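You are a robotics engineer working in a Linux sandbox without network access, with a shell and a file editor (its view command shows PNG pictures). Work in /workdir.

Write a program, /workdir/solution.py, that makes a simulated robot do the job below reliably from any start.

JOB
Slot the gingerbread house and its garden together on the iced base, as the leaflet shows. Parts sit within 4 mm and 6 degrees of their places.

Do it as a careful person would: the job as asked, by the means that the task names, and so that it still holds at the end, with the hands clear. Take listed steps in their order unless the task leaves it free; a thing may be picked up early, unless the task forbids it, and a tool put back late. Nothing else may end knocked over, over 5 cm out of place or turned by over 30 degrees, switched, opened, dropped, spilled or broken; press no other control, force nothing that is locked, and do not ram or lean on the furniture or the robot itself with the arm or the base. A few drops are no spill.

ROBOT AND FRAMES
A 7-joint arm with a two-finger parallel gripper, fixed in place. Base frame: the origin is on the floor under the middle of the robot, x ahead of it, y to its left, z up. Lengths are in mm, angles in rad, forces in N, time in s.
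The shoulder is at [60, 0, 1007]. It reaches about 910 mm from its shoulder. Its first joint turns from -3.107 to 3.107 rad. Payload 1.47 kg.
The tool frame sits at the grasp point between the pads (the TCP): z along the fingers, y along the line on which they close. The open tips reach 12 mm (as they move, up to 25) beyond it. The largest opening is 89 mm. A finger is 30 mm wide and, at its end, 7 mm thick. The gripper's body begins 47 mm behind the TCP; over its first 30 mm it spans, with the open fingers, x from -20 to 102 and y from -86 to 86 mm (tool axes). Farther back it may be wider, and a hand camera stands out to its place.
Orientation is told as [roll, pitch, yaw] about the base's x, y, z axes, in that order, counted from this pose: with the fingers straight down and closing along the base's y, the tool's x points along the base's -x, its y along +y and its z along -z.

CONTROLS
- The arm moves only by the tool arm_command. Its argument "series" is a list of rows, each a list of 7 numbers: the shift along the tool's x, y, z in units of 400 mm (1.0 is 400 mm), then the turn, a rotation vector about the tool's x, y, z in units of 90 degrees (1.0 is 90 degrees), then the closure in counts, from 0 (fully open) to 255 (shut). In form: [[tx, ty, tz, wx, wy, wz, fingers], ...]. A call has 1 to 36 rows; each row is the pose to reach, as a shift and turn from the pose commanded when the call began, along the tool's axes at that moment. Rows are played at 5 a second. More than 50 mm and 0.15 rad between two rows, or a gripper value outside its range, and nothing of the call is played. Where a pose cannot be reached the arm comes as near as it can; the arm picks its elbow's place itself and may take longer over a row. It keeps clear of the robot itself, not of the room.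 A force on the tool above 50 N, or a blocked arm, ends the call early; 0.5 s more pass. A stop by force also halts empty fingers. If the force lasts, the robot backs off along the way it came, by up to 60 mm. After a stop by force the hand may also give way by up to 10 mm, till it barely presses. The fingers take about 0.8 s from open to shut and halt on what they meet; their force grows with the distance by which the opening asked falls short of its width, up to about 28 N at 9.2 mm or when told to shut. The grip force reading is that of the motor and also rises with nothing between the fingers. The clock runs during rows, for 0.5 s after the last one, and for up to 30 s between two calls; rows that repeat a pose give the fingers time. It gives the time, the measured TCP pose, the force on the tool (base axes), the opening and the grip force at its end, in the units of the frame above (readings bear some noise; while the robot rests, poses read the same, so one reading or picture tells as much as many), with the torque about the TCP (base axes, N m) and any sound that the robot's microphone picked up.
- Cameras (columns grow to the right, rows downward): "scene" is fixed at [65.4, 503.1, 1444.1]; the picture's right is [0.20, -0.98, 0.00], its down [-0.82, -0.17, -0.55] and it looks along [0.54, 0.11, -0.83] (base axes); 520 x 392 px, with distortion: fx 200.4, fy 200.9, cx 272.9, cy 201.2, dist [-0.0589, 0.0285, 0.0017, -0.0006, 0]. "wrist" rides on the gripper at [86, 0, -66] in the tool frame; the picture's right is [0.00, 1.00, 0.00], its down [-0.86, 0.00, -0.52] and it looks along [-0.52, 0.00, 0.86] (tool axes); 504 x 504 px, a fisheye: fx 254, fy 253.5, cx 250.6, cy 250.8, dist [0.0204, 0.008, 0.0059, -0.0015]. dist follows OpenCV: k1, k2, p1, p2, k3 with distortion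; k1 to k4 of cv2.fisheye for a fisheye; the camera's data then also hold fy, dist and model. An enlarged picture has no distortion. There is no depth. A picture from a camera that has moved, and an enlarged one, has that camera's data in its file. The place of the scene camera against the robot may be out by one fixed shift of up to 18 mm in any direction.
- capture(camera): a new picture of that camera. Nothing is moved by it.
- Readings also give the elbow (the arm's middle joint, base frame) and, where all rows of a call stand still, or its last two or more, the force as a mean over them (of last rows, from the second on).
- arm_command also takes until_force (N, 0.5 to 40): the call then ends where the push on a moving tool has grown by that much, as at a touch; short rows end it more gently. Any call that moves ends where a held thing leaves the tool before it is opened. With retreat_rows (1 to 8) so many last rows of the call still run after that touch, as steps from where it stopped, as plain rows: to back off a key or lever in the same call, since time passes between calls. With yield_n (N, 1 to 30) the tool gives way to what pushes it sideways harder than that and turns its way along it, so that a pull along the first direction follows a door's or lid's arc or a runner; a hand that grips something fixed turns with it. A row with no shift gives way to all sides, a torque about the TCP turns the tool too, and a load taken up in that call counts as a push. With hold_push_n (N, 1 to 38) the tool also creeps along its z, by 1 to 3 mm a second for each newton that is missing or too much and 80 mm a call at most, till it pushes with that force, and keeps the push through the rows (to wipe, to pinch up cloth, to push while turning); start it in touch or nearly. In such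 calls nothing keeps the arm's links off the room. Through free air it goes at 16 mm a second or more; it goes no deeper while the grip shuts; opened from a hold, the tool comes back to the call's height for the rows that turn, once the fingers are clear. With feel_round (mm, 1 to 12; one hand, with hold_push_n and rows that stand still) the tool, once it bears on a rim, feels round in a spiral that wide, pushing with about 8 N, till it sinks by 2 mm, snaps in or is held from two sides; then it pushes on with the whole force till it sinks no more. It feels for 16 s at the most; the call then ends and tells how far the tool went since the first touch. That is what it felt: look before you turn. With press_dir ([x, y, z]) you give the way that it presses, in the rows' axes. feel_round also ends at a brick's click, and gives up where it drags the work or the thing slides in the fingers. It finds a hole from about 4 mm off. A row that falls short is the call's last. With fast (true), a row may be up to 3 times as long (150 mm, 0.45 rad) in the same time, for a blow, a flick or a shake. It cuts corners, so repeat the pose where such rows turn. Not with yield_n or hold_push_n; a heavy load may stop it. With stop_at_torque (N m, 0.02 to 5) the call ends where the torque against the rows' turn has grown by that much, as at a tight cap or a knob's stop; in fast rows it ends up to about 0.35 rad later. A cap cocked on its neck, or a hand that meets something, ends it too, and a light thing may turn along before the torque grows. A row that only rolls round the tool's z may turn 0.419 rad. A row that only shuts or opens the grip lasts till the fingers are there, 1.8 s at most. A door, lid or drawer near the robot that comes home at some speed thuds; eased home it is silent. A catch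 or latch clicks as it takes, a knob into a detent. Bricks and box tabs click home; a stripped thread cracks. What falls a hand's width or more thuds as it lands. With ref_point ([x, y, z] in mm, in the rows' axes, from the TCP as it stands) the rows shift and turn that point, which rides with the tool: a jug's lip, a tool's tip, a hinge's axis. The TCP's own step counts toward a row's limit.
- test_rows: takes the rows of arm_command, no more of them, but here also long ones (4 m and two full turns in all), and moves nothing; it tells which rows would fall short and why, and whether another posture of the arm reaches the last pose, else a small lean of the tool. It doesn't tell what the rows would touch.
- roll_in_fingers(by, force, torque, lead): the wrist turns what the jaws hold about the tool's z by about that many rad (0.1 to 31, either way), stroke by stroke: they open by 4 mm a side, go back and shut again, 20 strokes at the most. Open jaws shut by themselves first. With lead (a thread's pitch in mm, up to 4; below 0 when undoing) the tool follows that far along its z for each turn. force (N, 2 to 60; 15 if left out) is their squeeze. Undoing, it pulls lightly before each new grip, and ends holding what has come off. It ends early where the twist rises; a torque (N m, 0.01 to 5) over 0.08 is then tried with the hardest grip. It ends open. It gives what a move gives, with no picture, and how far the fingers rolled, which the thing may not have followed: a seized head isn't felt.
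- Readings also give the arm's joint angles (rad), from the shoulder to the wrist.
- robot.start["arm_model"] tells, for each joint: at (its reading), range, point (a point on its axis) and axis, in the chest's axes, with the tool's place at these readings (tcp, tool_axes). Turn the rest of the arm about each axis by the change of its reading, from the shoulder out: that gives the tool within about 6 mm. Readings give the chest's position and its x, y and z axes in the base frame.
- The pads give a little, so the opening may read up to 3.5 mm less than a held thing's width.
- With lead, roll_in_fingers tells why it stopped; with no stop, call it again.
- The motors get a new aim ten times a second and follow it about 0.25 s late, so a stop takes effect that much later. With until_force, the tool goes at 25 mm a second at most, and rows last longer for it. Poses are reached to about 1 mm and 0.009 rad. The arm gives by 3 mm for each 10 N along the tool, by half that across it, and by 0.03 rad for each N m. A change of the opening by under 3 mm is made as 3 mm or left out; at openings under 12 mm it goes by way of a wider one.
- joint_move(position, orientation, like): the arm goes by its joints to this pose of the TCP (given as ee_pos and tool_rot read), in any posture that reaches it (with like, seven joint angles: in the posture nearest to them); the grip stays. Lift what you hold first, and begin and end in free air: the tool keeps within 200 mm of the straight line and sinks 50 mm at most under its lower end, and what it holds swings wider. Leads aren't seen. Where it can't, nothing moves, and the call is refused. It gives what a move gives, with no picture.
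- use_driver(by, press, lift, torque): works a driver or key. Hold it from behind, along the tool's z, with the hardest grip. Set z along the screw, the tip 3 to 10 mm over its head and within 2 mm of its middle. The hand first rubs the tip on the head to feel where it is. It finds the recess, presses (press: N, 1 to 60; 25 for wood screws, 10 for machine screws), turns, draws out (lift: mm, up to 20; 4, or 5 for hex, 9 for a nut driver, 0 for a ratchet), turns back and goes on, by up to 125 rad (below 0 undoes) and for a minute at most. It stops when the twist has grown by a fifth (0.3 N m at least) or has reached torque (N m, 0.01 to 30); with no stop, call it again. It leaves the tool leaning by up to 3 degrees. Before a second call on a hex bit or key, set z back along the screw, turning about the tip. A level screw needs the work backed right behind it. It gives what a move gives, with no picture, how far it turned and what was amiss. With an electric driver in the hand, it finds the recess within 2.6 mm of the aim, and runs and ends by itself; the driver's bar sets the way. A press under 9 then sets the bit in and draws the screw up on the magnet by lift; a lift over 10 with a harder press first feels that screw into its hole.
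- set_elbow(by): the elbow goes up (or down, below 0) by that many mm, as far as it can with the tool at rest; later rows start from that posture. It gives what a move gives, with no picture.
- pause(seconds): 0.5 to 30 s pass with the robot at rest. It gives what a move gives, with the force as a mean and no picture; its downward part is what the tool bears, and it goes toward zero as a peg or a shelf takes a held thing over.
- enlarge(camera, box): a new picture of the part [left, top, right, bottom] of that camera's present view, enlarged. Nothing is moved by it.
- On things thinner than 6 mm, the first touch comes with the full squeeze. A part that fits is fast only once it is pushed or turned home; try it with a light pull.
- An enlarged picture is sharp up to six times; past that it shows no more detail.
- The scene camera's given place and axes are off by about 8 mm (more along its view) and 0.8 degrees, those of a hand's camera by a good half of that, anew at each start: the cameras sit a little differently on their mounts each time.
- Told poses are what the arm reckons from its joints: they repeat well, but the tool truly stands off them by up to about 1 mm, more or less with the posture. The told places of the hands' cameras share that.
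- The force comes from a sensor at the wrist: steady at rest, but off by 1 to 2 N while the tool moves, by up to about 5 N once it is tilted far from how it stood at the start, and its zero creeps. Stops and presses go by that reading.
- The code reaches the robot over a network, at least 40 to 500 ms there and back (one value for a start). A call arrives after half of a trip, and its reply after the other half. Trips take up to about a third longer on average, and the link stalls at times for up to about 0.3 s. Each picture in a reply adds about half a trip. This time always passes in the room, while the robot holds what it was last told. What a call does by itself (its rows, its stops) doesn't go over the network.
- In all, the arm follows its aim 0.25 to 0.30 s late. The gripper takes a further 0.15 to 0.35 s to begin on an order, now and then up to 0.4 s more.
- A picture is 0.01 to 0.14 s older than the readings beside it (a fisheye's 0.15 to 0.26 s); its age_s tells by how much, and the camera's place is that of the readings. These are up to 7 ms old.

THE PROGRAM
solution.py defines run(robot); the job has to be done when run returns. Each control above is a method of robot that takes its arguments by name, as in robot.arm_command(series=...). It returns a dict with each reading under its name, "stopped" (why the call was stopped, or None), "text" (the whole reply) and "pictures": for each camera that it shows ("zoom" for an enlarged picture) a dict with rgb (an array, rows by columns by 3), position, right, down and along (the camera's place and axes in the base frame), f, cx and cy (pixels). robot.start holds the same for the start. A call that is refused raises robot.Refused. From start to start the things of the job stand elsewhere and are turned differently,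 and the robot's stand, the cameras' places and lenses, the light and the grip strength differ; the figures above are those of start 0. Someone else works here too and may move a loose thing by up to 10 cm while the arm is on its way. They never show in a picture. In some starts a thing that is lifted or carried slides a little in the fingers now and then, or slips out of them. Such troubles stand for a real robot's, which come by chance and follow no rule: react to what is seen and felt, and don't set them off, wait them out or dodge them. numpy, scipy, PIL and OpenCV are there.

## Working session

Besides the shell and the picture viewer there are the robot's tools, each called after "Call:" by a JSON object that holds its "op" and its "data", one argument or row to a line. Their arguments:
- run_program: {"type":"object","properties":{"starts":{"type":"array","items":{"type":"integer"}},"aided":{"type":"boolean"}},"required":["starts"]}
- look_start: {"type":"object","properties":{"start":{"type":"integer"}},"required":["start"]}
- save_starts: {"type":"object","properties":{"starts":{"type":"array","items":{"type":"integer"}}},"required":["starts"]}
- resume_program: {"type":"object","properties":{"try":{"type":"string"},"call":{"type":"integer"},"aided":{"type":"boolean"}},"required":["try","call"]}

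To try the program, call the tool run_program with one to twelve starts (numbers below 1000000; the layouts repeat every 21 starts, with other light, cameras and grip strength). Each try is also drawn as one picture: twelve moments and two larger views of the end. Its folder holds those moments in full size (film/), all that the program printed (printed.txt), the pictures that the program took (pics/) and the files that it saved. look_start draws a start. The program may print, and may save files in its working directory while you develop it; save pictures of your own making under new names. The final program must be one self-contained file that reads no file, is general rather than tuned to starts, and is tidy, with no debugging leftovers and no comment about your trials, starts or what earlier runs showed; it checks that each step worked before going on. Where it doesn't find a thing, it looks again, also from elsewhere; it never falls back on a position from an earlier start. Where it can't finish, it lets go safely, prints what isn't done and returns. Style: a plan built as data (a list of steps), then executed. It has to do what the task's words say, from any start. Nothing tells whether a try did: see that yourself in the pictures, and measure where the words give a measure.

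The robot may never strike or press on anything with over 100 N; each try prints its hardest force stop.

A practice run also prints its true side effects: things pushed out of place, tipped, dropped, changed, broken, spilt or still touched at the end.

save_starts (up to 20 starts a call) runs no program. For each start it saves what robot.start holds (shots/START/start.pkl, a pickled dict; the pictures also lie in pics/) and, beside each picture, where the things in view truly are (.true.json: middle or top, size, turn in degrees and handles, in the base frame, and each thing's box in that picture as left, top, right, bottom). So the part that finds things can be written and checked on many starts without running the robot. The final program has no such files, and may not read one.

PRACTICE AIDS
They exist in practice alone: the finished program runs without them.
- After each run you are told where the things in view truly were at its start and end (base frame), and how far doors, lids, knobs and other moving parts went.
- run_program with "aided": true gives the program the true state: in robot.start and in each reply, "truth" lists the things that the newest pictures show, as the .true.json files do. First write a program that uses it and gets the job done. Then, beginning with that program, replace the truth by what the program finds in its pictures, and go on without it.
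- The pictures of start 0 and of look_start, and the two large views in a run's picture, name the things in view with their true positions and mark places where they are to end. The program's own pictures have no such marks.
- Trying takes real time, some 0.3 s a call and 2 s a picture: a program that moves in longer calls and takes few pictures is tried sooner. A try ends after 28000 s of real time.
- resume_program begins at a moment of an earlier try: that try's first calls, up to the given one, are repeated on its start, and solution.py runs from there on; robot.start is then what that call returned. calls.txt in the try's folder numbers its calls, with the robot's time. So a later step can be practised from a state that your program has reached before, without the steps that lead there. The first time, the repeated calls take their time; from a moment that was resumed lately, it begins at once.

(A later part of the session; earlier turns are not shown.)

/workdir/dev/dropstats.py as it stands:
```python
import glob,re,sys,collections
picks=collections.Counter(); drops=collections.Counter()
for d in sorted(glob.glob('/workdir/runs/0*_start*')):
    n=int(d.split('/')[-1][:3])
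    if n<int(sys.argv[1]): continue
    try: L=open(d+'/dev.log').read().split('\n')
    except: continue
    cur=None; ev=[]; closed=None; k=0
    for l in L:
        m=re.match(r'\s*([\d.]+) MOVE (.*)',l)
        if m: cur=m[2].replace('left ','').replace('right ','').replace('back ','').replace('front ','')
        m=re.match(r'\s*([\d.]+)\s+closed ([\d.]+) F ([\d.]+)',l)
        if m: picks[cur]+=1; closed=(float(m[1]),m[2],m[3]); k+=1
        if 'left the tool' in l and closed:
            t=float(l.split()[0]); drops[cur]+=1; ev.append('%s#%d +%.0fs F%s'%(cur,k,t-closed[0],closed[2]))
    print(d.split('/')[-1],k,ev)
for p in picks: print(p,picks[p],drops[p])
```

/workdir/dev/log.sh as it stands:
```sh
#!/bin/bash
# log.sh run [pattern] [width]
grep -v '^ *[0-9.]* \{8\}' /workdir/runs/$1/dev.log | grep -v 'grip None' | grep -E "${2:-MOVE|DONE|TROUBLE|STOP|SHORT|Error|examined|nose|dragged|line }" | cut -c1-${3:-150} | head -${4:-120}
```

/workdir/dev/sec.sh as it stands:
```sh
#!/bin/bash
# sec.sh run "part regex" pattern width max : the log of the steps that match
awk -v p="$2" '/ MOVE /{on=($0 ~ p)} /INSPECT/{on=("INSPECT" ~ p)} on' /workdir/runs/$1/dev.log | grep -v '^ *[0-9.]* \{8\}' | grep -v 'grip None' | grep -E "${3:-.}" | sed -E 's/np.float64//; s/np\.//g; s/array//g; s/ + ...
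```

Call:
{"op": "run_program", "data": {
  "starts": [11,12,13,14,15,16,17,18,19,20]
}}

```text
start 11: the program ran to its end; ended at 1356 s after 700 calls; force stops 0; side effects: none; picture: runs/043_start11/film.png
truly, at the start (base frame, mm): iced house base middle [453.0, 329.0, 750.0], turned -48.0 degrees; gingerbread side wall middle [262.0, 673.0, 780.0], turned -43.0 degrees; gingerbread gable middle [303.0, 717.0, 803.0], turned -43.0 degrees; dark tree half middle [196.0, 653.0, 782.0], turned -43.0 degrees; light tree half middle [293.0, 561.0, 787.0], turned -43.0 degrees; gingerbread fence middle [180.0, 586.0, 767.0], turned -43.0 degrees; gingerbread roof panel middle [649.0, 156.0, 772.0], turned -35.0 degrees; candy cane middle [567.0, 76.0, 782.0], turned -34.0 degrees; gingerbread side wall middle [358.0, 582.0, 780.0], turned -43.0 degrees; gingerbread gable middle [399.0, 626.0, 803.0], turned -43.0 degrees; dark tree half middle [244.0, 607.0, 782.0], turned -43.0 degrees; light tree half middle [341.0, 515.0, 787.0], turned -43.0 degrees; gingerbread fence middle [275.0, 495.0, 767.0], turned -43.0 degrees; gingerbread roof panel middle [755.0, 84.0, 772.0], turned -35.0 degrees; candy cane middle [616.0, 42.0, 782.0], turned -34.0 degrees; chocolate door middle [190.0, 500.0, 773.0], turned -43.0 degrees
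truly, at the end (base frame, mm): iced house base middle [453.0, 329.0, 750.0], turned -48.0 degrees; gingerbread side wall middle [514.0, 323.0, 783.0], turned 43.0 degrees; gingerbread gable middle [453.0, 330.0, 806.0], turned 132.0 degrees; dark tree half middle [496.0, 230.0, 785.0], turned 132.0 degrees; light tree half middle [359.0, 381.0, 790.0], turned 42.0 degrees; gingerbread fence middle [436.0, 209.0, 770.0], turned -47.0 degrees; gingerbread roof panel middle [453.0, 388.0, 840.0], turned -48.0 degrees; candy cane middle [381.0, 324.0, 784.0], turned 132.0 degrees; gingerbread side wall middle [452.0, 389.0, 783.0], turned -137.0 degrees; gingerbread gable middle [512.0, 383.0, 806.0], turned -48.0 degrees; dark tree half middle [359.0, 380.0, 785.0], turned -47.0 degrees; light tree half middle [497.0, 230.0, 790.0], turned 42.0 degrees; gingerbread fence middle [331.0, 323.0, 770.0], turned 133.0 degrees; gingerbread roof panel middle [511.0, 324.0, 840.0], turned -48.0 degrees; candy cane middle [440.0, 256.0, 784.0], turned -48.0 degrees; chocolate door middle [445.0, 321.0, 776.0], turned -48.0 degrees
The house and its garden are built.

start 12: the program ran to its end; ended at 1445 s after 707 calls; force stops 0; side effects: none; picture: runs/043_start12/film.png
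truly, at the start (base frame, mm): iced house base middle [411.0, 411.0, 750.0], turned -51.0 degrees; gingerbread side wall middle [164.0, 746.0, 780.0], turned -33.0 degrees; gingerbread gable middle [197.0, 796.0, 803.0], turned -33.0 degrees; dark tree half middle [103.0, 714.0, 782.0], turned -33.0 degrees; light tree half middle [216.0, 641.0, 787.0], turned -33.0 degrees; gingerbread fence middle [100.0, 645.0, 767.0], turned -33.0 degrees; gingerbread roof panel middle [640.0, 280.0, 772.0], turned -47.0 degrees; candy cane middle [542.0, 219.0, 782.0], turned -47.0 degrees; gingerbread side wall middle [275.0, 674.0, 780.0], turned -33.0 degrees; gingerbread gable middle [308.0, 725.0, 803.0], turned -33.0 degrees; dark tree half middle [159.0, 678.0, 782.0], turned -33.0 degrees; light tree half middle [272.0, 606.0, 787.0], turned -33.0 degrees; gingerbread fence middle [211.0, 573.0, 767.0], turned -33.0 degrees; gingerbread roof panel middle [727.0, 186.0, 772.0], turned -47.0 degrees; candy cane middle [583.0, 176.0, 782.0], turned -47.0 degrees; chocolate door middle [125.0, 563.0, 773.0], turned -33.0 degrees
truly, at the end (base frame, mm): iced house base middle [411.0, 411.0, 750.0], turned -51.0 degrees; gingerbread side wall middle [470.0, 401.0, 783.0], turned -142.0 degrees; gingerbread gable middle [411.0, 410.0, 806.0], turned 129.0 degrees; dark tree half middle [448.0, 309.0, 785.0], turned -52.0 degrees; light tree half middle [320.0, 469.0, 790.0], turned 39.0 degrees; gingerbread fence middle [387.0, 291.0, 770.0], turned -51.0 degrees; gingerbread roof panel middle [415.0, 469.0, 840.0], turned 129.0 degrees; candy cane middle [336.0, 409.0, 784.0], turned 130.0 degrees; gingerbread side wall middle [414.0, 471.0, 783.0], turned -141.0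 degrees; gingerbread gable middle [473.0, 461.0, 806.0], turned -51.0 degrees; dark tree half middle [320.0, 469.0, 785.0], turned -51.0 degrees; light tree half middle [448.0, 310.0, 790.0], turned 39.0 degrees; gingerbread fence middle [289.0, 412.0, 770.0], turned 129.0 degrees; gingerbread roof panel middle [470.0, 402.0, 840.0], turned -51.0 degrees; candy cane middle [395.0, 340.0, 784.0], turned -52.0 degrees; chocolate door middle [402.0, 403.0, 776.0], turned 129.0 degrees
The house and its garden are built.

start 13: the program ran to its end; ended at 1283 s after 650 calls; force stops 0; side effects: none; picture: runs/043_start13/film.png
truly, at the start (base frame, mm): iced house base middle [450.0, 322.0, 750.0], turned -49.0 degrees; gingerbread side wall middle [245.0, 676.0, 780.0], turned -39.0 degrees; gingerbread gable middle [283.0, 723.0, 803.0], turned -39.0 degrees; dark tree half middle [181.0, 651.0, 782.0], turned -39.0 degrees; light tree half middle [285.0, 567.0, 787.0], turned -39.0 degrees; gingerbread fence middle [169.0, 583.0, 767.0], turned -39.0 degrees; gingerbread roof panel middle [675.0, 171.0, 772.0], turned -46.0 degrees; candy cane middle [579.0, 108.0, 782.0], turned -46.0 degrees; gingerbread side wall middle [347.0, 593.0, 780.0], turned -39.0 degrees; gingerbread gable middle [385.0, 640.0, 803.0], turned -39.0 degrees; dark tree half middle [232.0, 610.0, 782.0], turned -39.0 degrees; light tree half middle [336.0, 525.0, 787.0], turned -39.0 degrees; gingerbread fence middle [272.0, 500.0, 767.0], turned -39.0 degrees; gingerbread roof panel middle [765.0, 79.0, 772.0], turned -46.0 degrees; candy cane middle [621.0, 65.0, 782.0], turned -46.0 degrees; chocolate door middle [186.0, 499.0, 773.0], turned -39.0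 degrees
truly, at the end (base frame, mm): iced house base middle [450.0, 322.0, 750.0], turned -49.0 degrees; gingerbread side wall middle [511.0, 315.0, 783.0], turned 42.0 degrees; gingerbread gable middle [451.0, 322.0, 806.0], turned -49.0 degrees; dark tree half middle [491.0, 222.0, 785.0], turned 131.0 degrees; light tree half middle [357.0, 376.0, 790.0], turned 41.0 degrees; gingerbread fence middle [431.0, 202.0, 770.0], turned 131.0 degrees; gingerbread roof panel middle [451.0, 381.0, 840.0], turned 131.0 degrees; candy cane middle [378.0, 318.0, 784.0], turned 132.0 degrees; gingerbread side wall middle [451.0, 382.0, 783.0], turned -139.0 degrees; gingerbread gable middle [510.0, 375.0, 806.0], turned -49.0 degrees; dark tree half middle [356.0, 376.0, 785.0], turned -49.0 degrees; light tree half middle [492.0, 222.0, 790.0], turned 41.0 degrees; gingerbread fence middle [328.0, 318.0, 770.0], turned 131.0 degrees; gingerbread roof panel middle [509.0, 315.0, 840.0], turned -49.0 degrees; candy cane middle [436.0, 250.0, 784.0], turned -48.0 degrees; chocolate door middle [442.0, 314.0, 776.0], turned -49.0 degrees
The house and its garden are built.

start 14: the program ran to its end; ended at 2006 s after 719 calls; force stops 0; side effects: none; picture: runs/043_start14/film.png
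truly, at the start (base frame, mm): iced house base middle [430.0, 83.0, 750.0], turned -97.0 degrees; gingerbread side wall middle [465.0, 490.0, 780.0], turned -79.0 degrees; gingerbread gable middle [524.0, 502.0, 803.0], turned -79.0 degrees; dark tree half middle [399.0, 513.0, 782.0], turned -79.0 degrees; light tree half middle [424.0, 381.0, 787.0], turned -79.0 degrees; gingerbread fence middle [347.0, 468.0, 767.0], turned -79.0 degrees; gingerbread roof panel middle [483.0, -172.0, 772.0], turned -90.0 degrees; candy cane middle [370.0, -150.0, 782.0], turned -90.0 degrees; gingerbread side wall middle [489.0, 361.0, 780.0], turned -79.0 degrees; gingerbread gable middle [548.0, 372.0, 803.0], turned -79.0 degrees; dark tree half middle [412.0, 448.0, 782.0], turned -79.0 degrees; light tree half middle [437.0, 316.0, 787.0], turned -79.0 degrees; gingerbread fence middle [371.0, 338.0, 767.0], turned -79.0 degrees; gingerbread roof panel middle [482.0, -300.0, 772.0], turned -90.0 degrees; candy cane middle [370.0, -210.0, 782.0], turned -90.0 degrees; chocolate door middle [305.0, 393.0, 773.0], turned -79.0 degrees
truly, at the end (base frame, mm): iced house base middle [430.0, 83.0, 750.0], turned -97.0 degrees; gingerbread side wall middle [464.0, 34.0, 783.0], turned -7.0 degrees; gingerbread gable middle [431.0, 83.0, 806.0], turned 83.0 degrees; dark tree half middle [383.0, -14.0, 785.0], turned 83.0 degrees; light tree half middle [408.0, 189.0, 790.0], turned 173.0 degrees; gingerbread fence middle [328.0, 18.0, 770.0], turned -97.0 degrees; gingerbread roof panel middle [476.0, 122.0, 840.0], turned 83.0 degrees; candy cane middle [377.0, 135.0, 784.0], turned 83.0 degrees; gingerbread side wall middle [475.0, 123.0, 783.0], turned 173.0 degrees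; gingerbread gable middle [509.0, 73.0, 806.0], turned 83.0 degrees; dark tree half middle [408.0, 189.0, 785.0], turned 83.0 degrees; light tree half middle [382.0, -13.0, 790.0], turned 173.0 degrees; gingerbread fence middle [347.0, 172.0, 770.0], turned -97.0 degrees; gingerbread roof panel middle [465.0, 35.0, 840.0], turned 83.0 degrees; candy cane middle [368.0, 46.0, 784.0], turned -97.0 degrees; chocolate door middle [418.0, 85.0, 776.0], turned -97.0 degrees
The house and its garden are built.

start 15: the program ran to its end; ended at 1421 s after 735 calls; force stops 0; side effects: none; picture: runs/043_start15/film.png
truly, at the start (base frame, mm): iced house base middle [494.0, 374.0, 750.0], turned -46.0 degrees; gingerbread side wall middle [307.0, 728.0, 780.0], turned -62.0 degrees; gingerbread gable middle [361.0, 756.0, 803.0], turned -62.0 degrees; dark tree half middle [239.0, 730.0, 782.0], turned -62.0 degrees; light tree half middle [301.0, 612.0, 787.0], turned -62.0 degrees; gingerbread fence middle [201.0, 672.0, 767.0], turned -62.0 degrees; gingerbread roof panel middle [679.0, 227.0, 772.0], turned -43.0 degrees; candy cane middle [586.0, 159.0, 782.0], turned -43.0 degrees; gingerbread side wall middle [369.0, 611.0, 780.0], turned -62.0 degrees; gingerbread gable middle [422.0, 639.0, 803.0], turned -62.0 degrees; dark tree half middle [269.0, 672.0, 782.0], turned -62.0 degrees; light tree half middle [332.0, 553.0, 787.0], turned -62.0 degrees; gingerbread fence middle [263.0, 556.0, 767.0], turned -62.0 degrees; gingerbread roof panel middle [773.0, 140.0, 772.0], turned -43.0 degrees; candy cane middle [630.0, 119.0, 782.0], turned -43.0 degrees; chocolate door middle [183.0, 588.0, 773.0], turned -62.0 degrees
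truly, at the end (base frame, mm): iced house base middle [494.0, 374.0, 750.0], turned -46.0 degrees; gingerbread side wall middle [554.0, 369.0, 783.0], turned -136.0 degrees; gingerbread gable middle [495.0, 374.0, 806.0], turned -46.0 degrees; dark tree half middle [541.0, 276.0, 785.0], turned -46.0 degrees; light tree half middle [398.0, 423.0, 790.0], turned 44.0 degrees; gingerbread fence middle [481.0, 253.0, 770.0], turned -46.0 degrees; gingerbread roof panel middle [492.0, 432.0, 840.0], turned -46.0 degrees; candy cane middle [420.0, 365.0, 784.0], turned 134.0 degrees; gingerbread side wall middle [492.0, 434.0, 783.0], turned -136.0 degrees; gingerbread gable middle [551.0, 429.0, 806.0], turned -46.0 degrees; dark tree half middle [398.0, 422.0, 785.0], turned -46.0 degrees; light tree half middle [540.0, 277.0, 790.0], turned 44.0 degrees; gingerbread fence middle [373.0, 364.0, 770.0], turned 134.0 degrees; gingerbread roof panel middle [553.0, 370.0, 840.0], turned -46.0 degrees; candy cane middle [485.0, 302.0, 784.0], turned -46.0 degrees; chocolate door middle [485.0, 366.0, 776.0], turned -46.0 degrees
The house and its garden are built.

start 16: the program ran to its end; ended at 1734 s after 725 calls; force stops 0; side effects: none; picture: runs/043_start16/film.png
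truly, at the start (base frame, mm): iced house base middle [395.0, 398.0, 750.0], turned -132.0 degrees; gingerbread side wall middle [204.0, 715.0, 780.0], turned -60.0 degrees; gingerbread gable middle [256.0, 745.0, 803.0], turned -60.0 degrees; dark tree half middle [135.0, 714.0, 782.0], turned -60.0 degrees; light tree half middle [203.0, 598.0, 787.0], turned -60.0 degrees; gingerbread fence middle [101.0, 654.0, 767.0], turned -60.0 degrees; gingerbread roof panel middle [626.0, 291.0, 772.0], turned -49.0 degrees; candy cane middle [526.0, 233.0, 782.0], turned -49.0 degrees; gingerbread side wall middle [271.0, 601.0, 780.0], turned -60.0 degrees; gingerbread gable middle [323.0, 631.0, 803.0], turned -60.0 degrees; dark tree half middle [168.0, 657.0, 782.0], turned -60.0 degrees; light tree half middle [236.0, 541.0, 787.0], turned -60.0 degrees; gingerbread fence middle [167.0, 540.0, 767.0], turned -60.0 degrees; gingerbread roof panel middle [710.0, 194.0, 772.0], turned -49.0 degrees; candy cane middle [566.0, 188.0, 782.0], turned -49.0 degrees; chocolate door middle [86.0, 570.0, 773.0], turned -60.0 degrees
truly, at the end (base frame, mm): iced house base middle [395.0, 398.0, 750.0], turned -132.0 degrees; gingerbread side wall middle [236.0, 711.0, 763.0], turned -60.0 degrees; gingerbread gable middle [261.0, 748.0, 803.0], turned -60.0 degrees; dark tree half middle [301.0, 345.0, 785.0], turned 48.0 degrees; light tree half middle [438.0, 497.0, 790.0], turned -42.0 degrees; gingerbread fence middle [274.0, 403.0, 770.0], turned -132.0 degrees; gingerbread roof panel middle [626.0, 290.0, 772.0], turned -49.0 degrees; candy cane middle [381.0, 471.0, 784.0], turned 49.0 degrees; gingerbread side wall middle [454.0, 405.0, 783.0], turned 138.0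 degrees; gingerbread gable middle [327.0, 634.0, 803.0], turned -60.0 degrees; dark tree half middle [437.0, 498.0, 785.0], turned -131.0 degrees; light tree half middle [301.0, 346.0, 790.0], turned -42.0 degrees; gingerbread fence middle [377.0, 518.0, 770.0], turned -132.0 degrees; gingerbread roof panel middle [710.0, 194.0, 772.0], turned -49.0 degrees; candy cane middle [323.0, 403.0, 784.0], turned -132.0 degrees; chocolate door middle [387.0, 406.0, 776.0], turned -131.0 degrees
FAILED right side wall
Not in place: right side wall, back gable, front gable, left roof panel, right roof panel, chimney.

start 17: the program ran to its end; ended at 1330 s after 698 calls; force stops 0; side effects: none; picture: runs/043_start17/film.png
truly, at the start (base frame, mm): iced house base middle [495.0, 311.0, 750.0], turned -47.0 degrees; gingerbread side wall middle [234.0, 647.0, 780.0], turned -35.0 degrees; gingerbread gable middle [268.0, 697.0, 803.0], turned -35.0 degrees; dark tree half middle [172.0, 618.0, 782.0], turned -35.0 degrees; light tree half middle [282.0, 541.0, 787.0], turned -35.0 degrees; gingerbread fence middle [166.0, 549.0, 767.0], turned -35.0 degrees; gingerbread roof panel middle [713.0, 118.0, 772.0], turned -48.0 degrees; candy cane middle [615.0, 58.0, 782.0], turned -48.0 degrees; gingerbread side wall middle [342.0, 572.0, 780.0], turned -35.0 degrees; gingerbread gable middle [377.0, 621.0, 803.0], turned -35.0 degrees; dark tree half middle [226.0, 580.0, 782.0], turned -35.0 degrees; light tree half middle [336.0, 503.0, 787.0], turned -35.0 degrees; gingerbread fence middle [274.0, 474.0, 767.0], turned -35.0 degrees; gingerbread roof panel middle [800.0, 23.0, 772.0], turned -48.0 degrees; candy cane middle [656.0, 14.0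, 782.0], turned -48.0 degrees; chocolate door middle [188.0, 466.0, 773.0], turned -35.0 degrees
truly, at the end (base frame, mm): iced house base middle [495.0, 311.0, 750.0], turned -47.0 degrees; gingerbread side wall middle [555.0, 306.0, 783.0], turned -137.0 degrees; gingerbread gable middle [495.0, 312.0, 806.0], turned -47.0 degrees; dark tree half middle [539.0, 213.0, 785.0], turned 132.0 degrees; light tree half middle [400.0, 363.0, 790.0], turned 43.0 degrees; gingerbread fence middle [478.0, 190.0, 770.0], turned -47.0 degrees; gingerbread roof panel middle [495.0, 372.0, 840.0], turned -47.0 degrees; candy cane middle [421.0, 305.0, 784.0], turned 132.0 degrees; gingerbread side wall middle [494.0, 372.0, 783.0], turned 43.0 degrees; gingerbread gable middle [553.0, 367.0, 806.0], turned -47.0 degrees; dark tree half middle [399.0, 363.0, 785.0], turned -48.0 degrees; light tree half middle [539.0, 213.0, 790.0], turned 42.0 degrees; gingerbread fence middle [373.0, 304.0, 770.0], turned -48.0 degrees; gingerbread roof panel middle [554.0, 308.0, 840.0], turned -47.0 degrees; candy cane middle [484.0, 240.0, 784.0], turned -48.0 degrees; chocolate door middle [486.0, 303.0, 776.0], turned -48.0 degrees
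The house and its garden are built.

start 18: the program ran to its end; ended at 1314 s after 660 calls; force stops 0; side effects: none; picture: runs/043_start18/film.png
truly, at the start (base frame, mm): iced house base middle [537.0, 75.0, 750.0], turned -95.0 degrees; gingerbread side wall middle [647.0, 480.0, 780.0], turned -90.0 degrees; gingerbread gable middle [707.0, 480.0, 803.0], turned -90.0 degrees; dark tree half middle [587.0, 514.0, 782.0], turned -90.0 degrees; light tree half middle [587.0, 380.0, 787.0], turned -90.0 degrees; gingerbread fence middle [527.0, 479.0, 767.0], turned -90.0 degrees; gingerbread roof panel middle [577.0, -162.0, 772.0], turned -89.0 degrees; candy cane middle [464.0, -142.0, 782.0], turned -89.0 degrees; gingerbread side wall middle [648.0, 348.0, 780.0], turned -90.0 degrees; gingerbread gable middle [708.0, 348.0, 803.0], turned -90.0 degrees; dark tree half middle [587.0, 448.0, 782.0], turned -90.0 degrees; light tree half middle [588.0, 314.0, 787.0], turned -90.0 degrees; gingerbread fence middle [528.0, 347.0, 767.0], turned -90.0 degrees; gingerbread roof panel middle [579.0, -290.0, 772.0], turned -89.0 degrees; candy cane middle [465.0, -202.0, 782.0], turned -89.0 degrees; chocolate door middle [472.0, 413.0, 773.0], turned -90.0 degrees
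truly, at the end (base frame, mm): iced house base middle [537.0, 75.0, 750.0], turned -95.0 degrees; gingerbread side wall middle [573.0, 27.0, 783.0], turned -5.0 degrees; gingerbread gable middle [537.0, 75.0, 806.0], turned -95.0 degrees; dark tree half middle [493.0, -24.0, 785.0], turned -95.0 degrees; light tree half middle [511.0, 181.0, 790.0], turned -5.0 degrees; gingerbread fence middle [436.0, 6.0, 770.0], turned -95.0 degrees; gingerbread roof panel middle [580.0, 115.0, 840.0], turned 85.0 degrees; candy cane middle [482.0, 125.0, 784.0], turned 85.0 degrees; gingerbread side wall middle [581.0, 116.0, 783.0], turned -5.0 degrees; gingerbread gable middle [617.0, 68.0, 806.0], turned 85.0 degrees; dark tree half middle [511.0, 180.0, 785.0], turned -95.0 degrees; light tree half middle [493.0, -23.0, 790.0], turned -5.0 degrees; gingerbread fence middle [450.0, 161.0, 770.0], turned 85.0 degrees; gingerbread roof panel middle [573.0, 28.0, 840.0], turned 85.0 degrees; candy cane middle [474.0, 36.0, 784.0], turned -95.0 degrees; chocolate door middle [525.0, 76.0, 776.0], turned 85.0 degrees
The house and its garden are built.

start 19: the program ran to its end; ended at 1197 s after 603 calls; force stops 0; side effects: none; picture: runs/043_start19/film.png
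truly, at the start (base frame, mm): iced house base middle [390.0, 406.0, 750.0], turned -48.0 degrees; gingerbread side wall middle [128.0, 699.0, 780.0], turned -36.0 degrees; gingerbread gable middle [164.0, 747.0, 803.0], turned -36.0 degrees; dark tree half middle [65.0, 671.0, 782.0], turned -36.0 degrees; light tree half middle [173.0, 591.0, 787.0], turned -36.0 degrees; gingerbread fence middle [57.0, 602.0, 767.0], turned -36.0 degrees; gingerbread roof panel middle [584.0, 252.0, 772.0], turned -42.0 degrees; candy cane middle [492.0, 183.0, 782.0], turned -42.0 degrees; gingerbread side wall middle [234.0, 621.0, 780.0], turned -36.0 degrees; gingerbread gable middle [270.0, 669.0, 803.0], turned -36.0 degrees; dark tree half middle [118.0, 632.0, 782.0], turned -36.0 degrees; light tree half middle [226.0, 552.0, 787.0], turned -36.0 degrees; gingerbread fence middle [163.0, 524.0, 767.0], turned -36.0 degrees; gingerbread roof panel middle [679.0, 167.0, 772.0], turned -42.0 degrees; candy cane middle [537.0, 143.0, 782.0], turned -42.0 degrees; chocolate door middle [78.0, 519.0, 773.0], turned -36.0 degrees
truly, at the end (base frame, mm): iced house base middle [390.0, 406.0, 750.0], turned -48.0 degrees; gingerbread side wall middle [449.0, 400.0, 783.0], turned 43.0 degrees; gingerbread gable middle [390.0, 406.0, 806.0], turned -48.0 degrees; dark tree half middle [433.0, 307.0, 785.0], turned 132.0 degrees; light tree half middle [295.0, 459.0, 790.0], turned 42.0 degrees; gingerbread fence middle [373.0, 286.0, 770.0], turned -48.0 degrees; gingerbread roof panel middle [390.0, 465.0, 840.0], turned 132.0 degrees; candy cane middle [316.0, 400.0, 784.0], turned 132.0 degrees; gingerbread side wall middle [389.0, 466.0, 783.0], turned 42.0 degrees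; gingerbread gable middle [449.0, 460.0, 806.0], turned -48.0 degrees; dark tree half middle [295.0, 458.0, 785.0], turned -48.0 degrees; light tree half middle [433.0, 307.0, 790.0], turned 42.0 degrees; gingerbread fence middle [268.0, 401.0, 770.0], turned 133.0 degrees; gingerbread roof panel middle [449.0, 402.0, 840.0], turned -48.0 degrees; candy cane middle [376.0, 333.0, 784.0], turned -48.0 degrees; chocolate door middle [381.0, 398.0, 776.0], turned 133.0 degrees
The house and its garden are built.

start 20: the program ran to its end; ended at 1906 s after 847 calls; force stops 0; side effects: none; picture: runs/043_start20/film.png
truly, at the start (base frame, mm): iced house base middle [434.0, 448.0, 750.0], turned -44.0 degrees; gingerbread side wall middle [149.0, 753.0, 780.0], turned -31.0 degrees; gingerbread gable middle [179.0, 804.0, 803.0], turned -31.0 degrees; dark tree half middle [89.0, 718.0, 782.0], turned -31.0 degrees; light tree half middle [204.0, 650.0, 787.0], turned -31.0 degrees; gingerbread fence middle [87.0, 649.0, 767.0], turned -31.0 degrees; gingerbread roof panel middle [603.0, 282.0, 772.0], turned -40.0 degrees; candy cane middle [513.0, 209.0, 782.0], turned -40.0 degrees; gingerbread side wall middle [262.0, 685.0, 780.0], turned -31.0 degrees; gingerbread gable middle [293.0, 737.0, 803.0], turned -31.0 degrees; dark tree half middle [146.0, 685.0, 782.0], turned -31.0 degrees; light tree half middle [261.0, 616.0, 787.0], turned -31.0 degrees; gingerbread fence middle [201.0, 582.0, 767.0], turned -31.0 degrees; gingerbread roof panel middle [701.0, 199.0, 772.0], turned -40.0 degrees; candy cane middle [559.0, 171.0, 782.0], turned -40.0 degrees; chocolate door middle [116.0, 568.0, 773.0], turned -31.0 degrees
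truly, at the end (base frame, mm): iced house base middle [434.0, 448.0, 750.0], turned -44.0 degrees; gingerbread side wall middle [493.0, 446.0, 783.0], turned -134.0 degrees; gingerbread gable middle [433.0, 448.0, 806.0], turned -44.0 degrees; dark tree half middle [483.0, 353.0, 785.0], turned -44.0 degrees; light tree half middle [336.0, 494.0, 790.0], turned 46.0 degrees; gingerbread fence middle [424.0, 327.0, 770.0], turned -44.0 degrees; gingerbread roof panel middle [430.0, 508.0, 840.0], turned -44.0 degrees; candy cane middle [361.0, 438.0, 784.0], turned 136.0 degrees; gingerbread side wall middle [428.0, 509.0, 783.0], turned -134.0 degrees; gingerbread gable middle [489.0, 506.0, 806.0], turned -44.0 degrees; dark tree half middle [336.0, 494.0, 785.0], turned -44.0 degrees; light tree half middle [483.0, 353.0, 790.0], turned 46.0 degrees; gingerbread fence middle [312.0, 435.0, 770.0], turned 136.0 degrees; gingerbread roof panel middle [493.0, 447.0, 840.0], turned -44.0 degrees; candy cane middle [427.0, 376.0, 784.0], turned -43.0 degrees; chocolate door middle [426.0, 440.0, 776.0], turned 136.0 degrees
The house and its garden are built.
```

```bash
cd /workdir; for s in 11 12 13 14 15 17 18 19 20; do echo "== $s"; dev/log.sh 043_start$s "TROUBLE|left the tool|rounds [2-9]|UNTANG|SHORT|SLID" 130 14; done; python3 dev/dropstats.py 43 | head -10
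```

```text
== 11
  70.7   SHORT [-1.46 -2.8   0.07  0.12  0.13 -0.05] [-0.01 -0.32  0.28  2.44  0.1   1.01 -2.04] allow a turn about the tool's z o
 136.9   SHORT [ 1.24  3.14 -2.36 -0.54  0.26  0.27] [ 0.39  0.52  0.79  2.08 -0.54  0.74 -0.86]  turn about the tool's z of: [4.7
 140.5   SHORT [-0.88 -2.62  1.86  0.46  0.   -0.29] [ 0.32  0.42  0.87  2.08 -0.43  0.83 -0.93] allow a turn about the tool's z o
 289.2 DONE right side wall [-0.  0.  0. -0.  0.  0.] rounds 2
 425.6   SHORT [ 1.94 -0.78 -2.25  0.36 -0.    0.23] [0.89 0.66 0.08 1.26 0.23 1.19 0.81] allow a turn about the tool's z of: [2.4
 799.4   SHORT [-0.6   2.15 -2.03  0.01 -0.11  0.24] [ 1.15  0.58  0.21  1.44 -0.13  1.14 -1.  ]  turn about the tool's z of: [4.3
1106.7   SHORT [-0.19 -3.66  1.45  0.44 -0.4  -0.25] [ 0.97  0.14  0.05  2.07  0.07  0.95 -0.93] allow a turn about the tool's z o
1256.8   SHORT [-0.35 -3.8  -0.87 -0.01  0.04 -0.35] [ 0.55 -0.06  0.18  2.3   0.08  0.94 -1.58] allow a turn about the tool's z o
== 12
 144.6   SHORT [ 2.46 -1.85 -0.23 -0.15 -0.06 -0.32] [ 0.84  0.52  0.56  1.62 -0.28  1.1  -0.99] allow a turn about the tool's z o
 158.5   SHORT [ 0.96  2.24 -2.02 -0.64  0.26 -1.16] [ 0.93  0.54  0.47  1.92 -0.37  0.74 -0.62]  turn about the tool's z of: [4.1
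 528.5 TROUBLE the fingers missed the snowman
 621.2   SHORT [ 2.56 -1.85 -0.11  0.02  0.4  -0.42] [ 1.09  0.55  0.04  1.81 -0.8   0.63 -1.56] allow a turn about the tool's z o
 652.6 DONE snowman [ 0.  0. -0. -0. -0. -0.] rounds 3
== 13
 131.1   SHORT [ 1.72  2.72 -0.4  -0.03 -0.12 -0.01] [-0.06  0.14  0.56  2.17  0.14  0.85 -0.79] llow a turn about the tool's z of
 146.8   SHORT [ 1.87  3.24 -2.24 -0.58  0.06  0.35] [ 0.43  0.52  0.76  2.07 -0.53  0.74 -0.93] urn about the tool's z of: [4.712
 150.5   SHORT [-1.09 -2.56  2.46  0.69 -0.23 -0.4 ] [ 0.37  0.42  0.83  2.06 -0.43  0.84 -1.  ] low a turn about the tool's z of:
 382.5 TROUBLE the fingers met something at the front gable
 409.9   SHORT [-0.16 -3.03  1.12 -0.82 -0.18 -0.08] [ 1.23  1.29  0.21  0.36 -0.21  1.49 -1.15] llow a turn about the tool's z of
 447.4 DONE front gable [ 0.  0.  0.  0.  0. -0.] rounds 2
 634.0   SHORT [-1.54 -2.25 -1.8  -0.24  0.05  0.33] [ 0.1   0.29 -0.02  1.83  0.01  1.01 -0.92] low a turn about the tool's z of:
== 14
 204.9   SHORT [1.34 1.19 3.26 0.07 0.36 0.16] [ 0.4   0.33  0.51  1.74 -0.41  0.44  1.54] llow a turn about the tool's z of: [2.4
 685.8   SHORT [ 1.18  2.63 -1.71  0.14  0.26  0.46] [ 0.27  0.4   0.14  1.74 -0.39  0.96  0.24] llow a turn about the tool's z of
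1134.2   SHORT [ 1.78  2.78  0.99  0.55 -0.07 -0.19] [ 0.48  0.19  0.    1.85 -0.48  1.49 -1.95] llow a turn about the tool's z of
1595.3   SHORT [-3.05  1.32  0.23 -0.37  0.22 -0.28] [-0.28 -0.38  0.57  2.43  0.02  1.12  1.24] llow a turn about the tool's z of
== 15
 120.5   SHORT [ 1.16  0.71 -2.77 -0.16 -0.01 -0.03] [ 0.8   0.52  0.53  1.6  -0.28  1.1  -0.65] low a turn about the tool's z of:
 683.9 DONE snowman [ 0. -0.  0. -0. -0. -0.] rounds 6
1135.1 DONE left candy cane [-0.43 -0.    0.02 -0.    5.5  -0.  ] rounds 2
1347.8   SHORT [-0.56  1.94 -2.66 -0.5   0.15  0.27] [ 0.43  0.61  0.02  1.46 -0.01  1.06 -0.82] low a turn about the tool's z of:
== 17
  31.8   SHORT [ 2.34  2.88  0.4  -0.5   0.04  0.32] [ 0.23  0.05  0.56  2.24 -0.62  0.81 -0.62] llow a turn about the tool's z of
 132.8   SHORT [ 1.96  2.48 -0.2  -0.59  0.29 -0.09] [ 0.45 -0.15 -0.05  2.56 -0.22  0.84 -0.48] llow a turn about the tool's z of
 253.2   SHORT [ 0.97  2.91 -0.94 -0.26  0.05  0.09] [ 0.63  0.24  0.35  1.99  0.06  0.94 -1.01] llow a turn about the tool's z of
 520.8   SHORT [ 2.43  2.52 -0.27 -0.27  0.29  0.11] [ 0.78  0.04  0.18  2.38 -0.49  0.6  -0.12] llow a turn about the tool's z of
 523.0 DONE snowman [ 0. -0.  0. -0. -0. -0.] rounds 2
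 752.4 DONE right roof panel [-0.  0. -0.  0.  0. -0.] rounds 2
 802.7   SHORT [ 1.49  2.75 -2.54 -0.23  0.16 -0.11] [ 0.64  0.39  0.58  1.79 -0.21  0.95 -0.66] allow a turn about the tool's z o
1226.3   SHORT [ 1.02  3.25 -0.38 -0.21  0.06 -0.18] [ 0.7  -0.15  0.17  2.39 -0.53  0.85 -0.64] llow a turn about the tool's z of
1252.1   SHORT [ 2.69  1.99 -0.27  0.02  0.08 -0.22] [ 0.76  0.46 -0.35  1.7   0.18  1.01 -0.73] llow a turn about the tool's z of
== 18
  17.6   UNTANGLED [-0.07 -0.49 -0.    2.09 -0.    1.54  0.  ]
 138.3   SHORT [ 1.55 -2.65 -0.68  0.06 -0.19 -0.22] [ 0.1   0.44  0.41  1.71 -0.15  0.99 -0.68] turn about the tool's z of: [4.01
== 19
 122.5   SHORT [ 1.52  2.39 -2.14  0.16  0.14  0.5 ] [ 0.59  0.38  0.43  1.72 -0.31  1.26  0.79] out the tool's z of: [2.269, -4.1
 125.4   SHORT [-1.1   3.75  0.1  -0.04 -0.41 -0.38] [ 1.26  0.83  0.29  0.96 -0.36  1.47  2.16] llow a turn about the tool's z of
 253.2   SHORT [ 0.33 -3.76 -1.71 -0.07 -0.02 -0.16] [ 0.63  0.28  0.73  1.99 -0.12  0.94 -0.63] allow a turn about the tool's z o
 951.5   SHORT [ 1.78 -3.07 -0.43 -0.1   0.13 -0.43] [ 0.78  0.33  0.6   1.87 -0.2   1.03 -0.94] turn about the tool's z of: [4.18
== 20
 267.3   STOP stopped in row 5: the held thing left the tool; the commanded pose is  [0.0, -0.5, 0.2] w 0.0
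 267.3 TROUBLE the arm didn't get through
 372.2 DONE right side wall [ 0. -0.  0.  0. -0.  0.] rounds 2
 621.6   STOP stopped in row 9: the held thing left the tool; the commanded pose is  [0.3, -0.6, 0.9] w 13.5
 621.6 TROUBLE the arm didn't get through
 813.2   STOP stopped in row 7: the held thing left the tool; the commanded pose is  [-0.3, -0.5, 0.7] w 20.3
 813.2 TROUBLE the snowman didn't come up
1032.7 DONE snowman [ 0. -0.  0.  0.  0. -0.] rounds 7
1524.8   SHORT [-3.07  0.31  1.88  0.27  0.43  0.1 ] [ 0.53  0.27 -0.14  1.85  0.21  1.12 -1.44] low a turn about the tool's z of:
1634.5 DONE right candy cane [-0.43  0.    0.02  0.    5.5   0.  ] rounds 2
043_start11 20 []
043_start12 31 []
043_start13 18 []
043_start14 17 []
043_start15 26 []
043_start16 15 ['side wall#2 +5s F26.2', 'candy cane#9 +7s F28.2']
043_start17 19 []
043_start18 18 []
043_start19 19 []
043_start20 35 ['side wall#5 +9s F20.8', 'snowman#12 +12s F19.5', 'snowman#14 +2s F17.2']
```

```bash
cd /workdir && dev/sec.sh 043_start16 "right side wall" "MOVE|grip|closed|DONE|TROUBLE|SHORT|PROBE|STOP|examined|RECOG|held|SLID|SOUND|pushed|misfit" 170 60
```

```text
 200.3 MOVE right side wall
 200.3 grip (([22., 0., 66.]), ([-1. , 0. , 0.2]), 'lean 10 10 cost 2.5', 'w', (6.0), 'to', ([45., 40., -9.])) 0.9s
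 220.0 closed 5.1 F 26.2 joints [ 1.18 0.95 0.24 1.12 -0.09 0.97 -0.75]
 224.6 STOP  6: the held thing left the tool; the commanded pose is [0.0, 0.2, -0.3] w 2.1
 224.6 TROUBLE the arm didn't get through
 238.8 examined False [-393.6 155.3 -4.5 0.6 -0.2 -17.7] 
 260.2 RECOGNISE (True_, True_) [239. 678. 767.] [237. 713.1 761.8] [ 0. -1. 0.] 
 283.0 examined True [-377.1 145.1 9.7 -89.2 14. -14. ] 
 286.2 misfits rack ['back gable', 'front gable']
 299.9 examined True [-124.9 -290.2 -2.7 -5.7 -4.4 72.2] 
 310.8 examined True [-166.7 -335.3 -2.8 -5.4 -3.9 72.1] 
 310.8 grip (([ 60., -18., 31.]), ([-1., 0., -0.]), 'lean 0 0 cost 11.9', 'w', (62.0), 'to', ([ -39., -211., 1.])) 0.1s
 310.8 SLIDE plan (([139., 0., -19., 0., 0., 0.]), 'lean 20')
 331.0 pushed True 8 [241.89 716.42 794.05] [-0.9 -1.9 6.1]
 337.7 SHORT [ 0.1 4.48 -0.15 -0.89 -0.25 -0.2 ] [ 1.16 0.78 0.19 1.51 -0.59 0.67 -1.96] out the tool's z of: [5.585, -1.222] chest position: [0.0, -0.1, 1006.8] chest ax
 337.7 pushed True 30 [268.29 650.72 793.75] [-2.4 3.7 6.4]
 343.7 SHORT [ 1.68 -1.46 4.38 0.3 -0.31 0.08] [ 1.08 0.63 0.17 1.78 -0.64 0.55 -1.94] turn about the tool's z of: [4.887, -1.222] chest position: [0.0, -0.0, 1006.8] che
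 343.7 pushed True 26 [296.09 585.72 789.05] [-1.9 4.1 6.3]
 345.9 SHORT [ 1.8 -2.66 4.05 0.57 0.34 -0. ] [ 1.07 0.53 0.21 1.83 -0.6 0.62 -1.96] llow a turn about the tool's z of: [5.236, -1.222] chest position: [0.1, -0.0, 1006.8
 355.3 examined False [-249.4 83.7 9.7 -88.9 14.1 -14.6] 
 355.3 TROUBLE the right side wall didn't slide along
 372.8 RECOGNISE (True_, True_) [292. 583. 767.] [236.9 712.7 762.1] [ 0. 1. -0.02] 
 395.2 examined True [ 376.7 -144.8 11. 89.2 -13.9 -13.9] 
 398.7 misfits rack []
 398.7 grip (([-60., 18., 31.]), ([1., 0., 0.]), 'lean 0 0 cost 11.2', 'w', (62.0), 'to', ([ -39., -211., 2.])) 0.4s
 398.7 SLIDE plan (([-139., -0., -20., 0., 0., 0.]), 'lean 20')
 411.8 SHORT [ 1.77 -2.72 0. 0.26 -0.02 0.15] [ 1.26 0.72 0.28 1.22 -0.43 1.11 -1.09] llow a turn about the tool's z of: [4.538, -2.094] chest position: [0.1, -0.0, 1006.
 424.8 pushed True 8 [241.02 715.2 793.35] [-1.7 -1.1 5.3]
 431.5 SHORT [ 1.98 -0.91 5.19 0.03 0.09 0.21] [ 1.06 0.8 0.33 1.51 -0.73 0.72 -1.87] llow a turn about the tool's z of: [5.585, -1.222] chest position: [0.1, -0.0, 1006.
 431.5 pushed True 30 [270.62 645. 788.25] [-0.4 0. 0.5]
 437.5 SHORT [-0.49 5.58 0.61 -0.76 -0.31 -0.22] [ 0.95 0.66 0.32 1.76 -0.77 0.58 -1.87] turn about the tool's z of: [5.76, -1.396] chest position: [0.0, -0.0, 1006.8] ch
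 437.5 pushed True 26 [293.22 591.31 787.85] [-2. 3.7 6.4]
 439.6 SHORT [ 1.9 -4.32 5. 0.65 0.4 -0.11] [ 0.93 0.56 0.37 1.82 -0.72 0.64 -1.9 ] llow a turn about the tool's z of: [5.585, -1.222] chest position: [0.1, -0.0, 1006.8]
 449.4 examined False [255.7 -86.8 11. 88.8 -13.8 -13. ] 
 449.4 TROUBLE the right side wall didn't slide along
 467.1 RECOGNISE (True_, True_) [289. 590. 767.] [237. 712.6 762.6] [-0.01 1. -0. ] 
 485.4 SHORT [ 0.21 -2.9 -0.76 0.42 -0.21 -0.28] [ 1.19 0.88 0.27 0.97 -0.21 1.32 0.09] llow a turn about the tool's z of: [3.142, -3.316] chest position: [0.1, -0.0, 100
 490.7 examined True [ 376.7 -144.6 11. 89.2 -13.9 -13.9] 
 494.1 misfits rack []
 494.1 grip (([-60., 18., 31.]), ([1., 0., 0.]), 'lean 0 0 cost 11.2', 'w', (62.0), 'to', ([ -39., -211., 2.])) 0.3s
 494.1 SLIDE plan (([-139., -0., -20., 0., 0., 0.]), 'lean 20')
 521.2 pushed True 8 [241.62 716.46 793.93] [-1.5 -1.8 5.8]
 528.0 SHORT [-0.35 3.86 0.58 -0.52 -0.01 0.01] [ 1.09 0.8 0.29 1.5 -0.7 0.71 -1.9 ] out the tool's z of: [5.585, -1.222] chest position: [0.0, -0.1, 1006.8] chest axes: 
 528.0 pushed True 30 [269.02 650.16 793.63] [-1.9 2.9 5.3]
 534.0 SHORT [ 1.76 -0.91 4.67 0.06 -0.13 -0.13] [ 0.98 0.65 0.28 1.77 -0.74 0.58 -1.89] out the tool's z of: [5.585, -1.222] chest position: [0.0, -0.0, 1006.8] chest ax
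 534.0 pushed True 26 [295.92 585.86 788.63] [-1.8 3.6 5.6]
 536.1 SHORT [ 1.55 -3.18 4.7 0.65 0.23 -0.11] [ 0.96 0.55 0.32 1.82 -0.69 0.64 -1.92] llow a turn about the tool's z of: [5.585, -1.222] chest position: [0.1, -0.0, 1006
 545.8 examined False [249.4 -83.1 11. 89.1 -13.6 -13.9] 
 545.8 TROUBLE the right side wall didn't slide along
 563.6 RECOGNISE (True_, True_) [291. 582. 767.] [237. 712.4 762.3] [-0.01 1. -0.01] 
 587.5 examined True [ 376.6 -144.6 11. 89.2 -13.9 -13.9] 
 590.8 misfits rack []
 590.8 grip (([-60., 18., 31.]), ([1., 0., 0.]), 'lean 0 0 cost 11.2', 'w', (62.0), 'to', ([ -39., -211., 2.])) 0.3s
 590.8 SLIDE plan (([-139., -0., -20., 0., 0., 0.]), 'lean 20')
 617.7 pushed True 8 [242.2 716.02 794.14] [ 0. -1.5 5.7]
 624.5 SHORT [-0.12 4.48 0.22 -0.39 -0.01 -0.19] [ 1.1 0.79 0.27 1.5 -0.67 0.7 -1.91] bout the tool's z of: [5.76, -1.222] chest position: [0.0, -0.1, 1006.8] chest axes:
 624.5 pushed True 30 [268.71 650.12 793.94] [-1.7 3. 5.9]
 630.5 SHORT [ 1.45 -1.67 4.57 -0.03 -0.13 0. ] [ 1. 0.64 0.25 1.78 -0.72 0.56 -1.9 ] turn about the tool's z of: [5.411, -1.222] chest position: [0.0, -0.0, 1006.8] ches
 630.5 pushed True 26 [296.7 584.82 789.14] [-2. 2.8 4.9]
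 632.6 SHORT [ 1.56 -2.6 4.58 0.44 0.23 0.11] [ 0.98 0.54 0.3 1.83 -0.67 0.63 -1.92] llow a turn about the tool's z of: [5.585, -1.222] chest position: [0.1, -0.0, 1006.8
```

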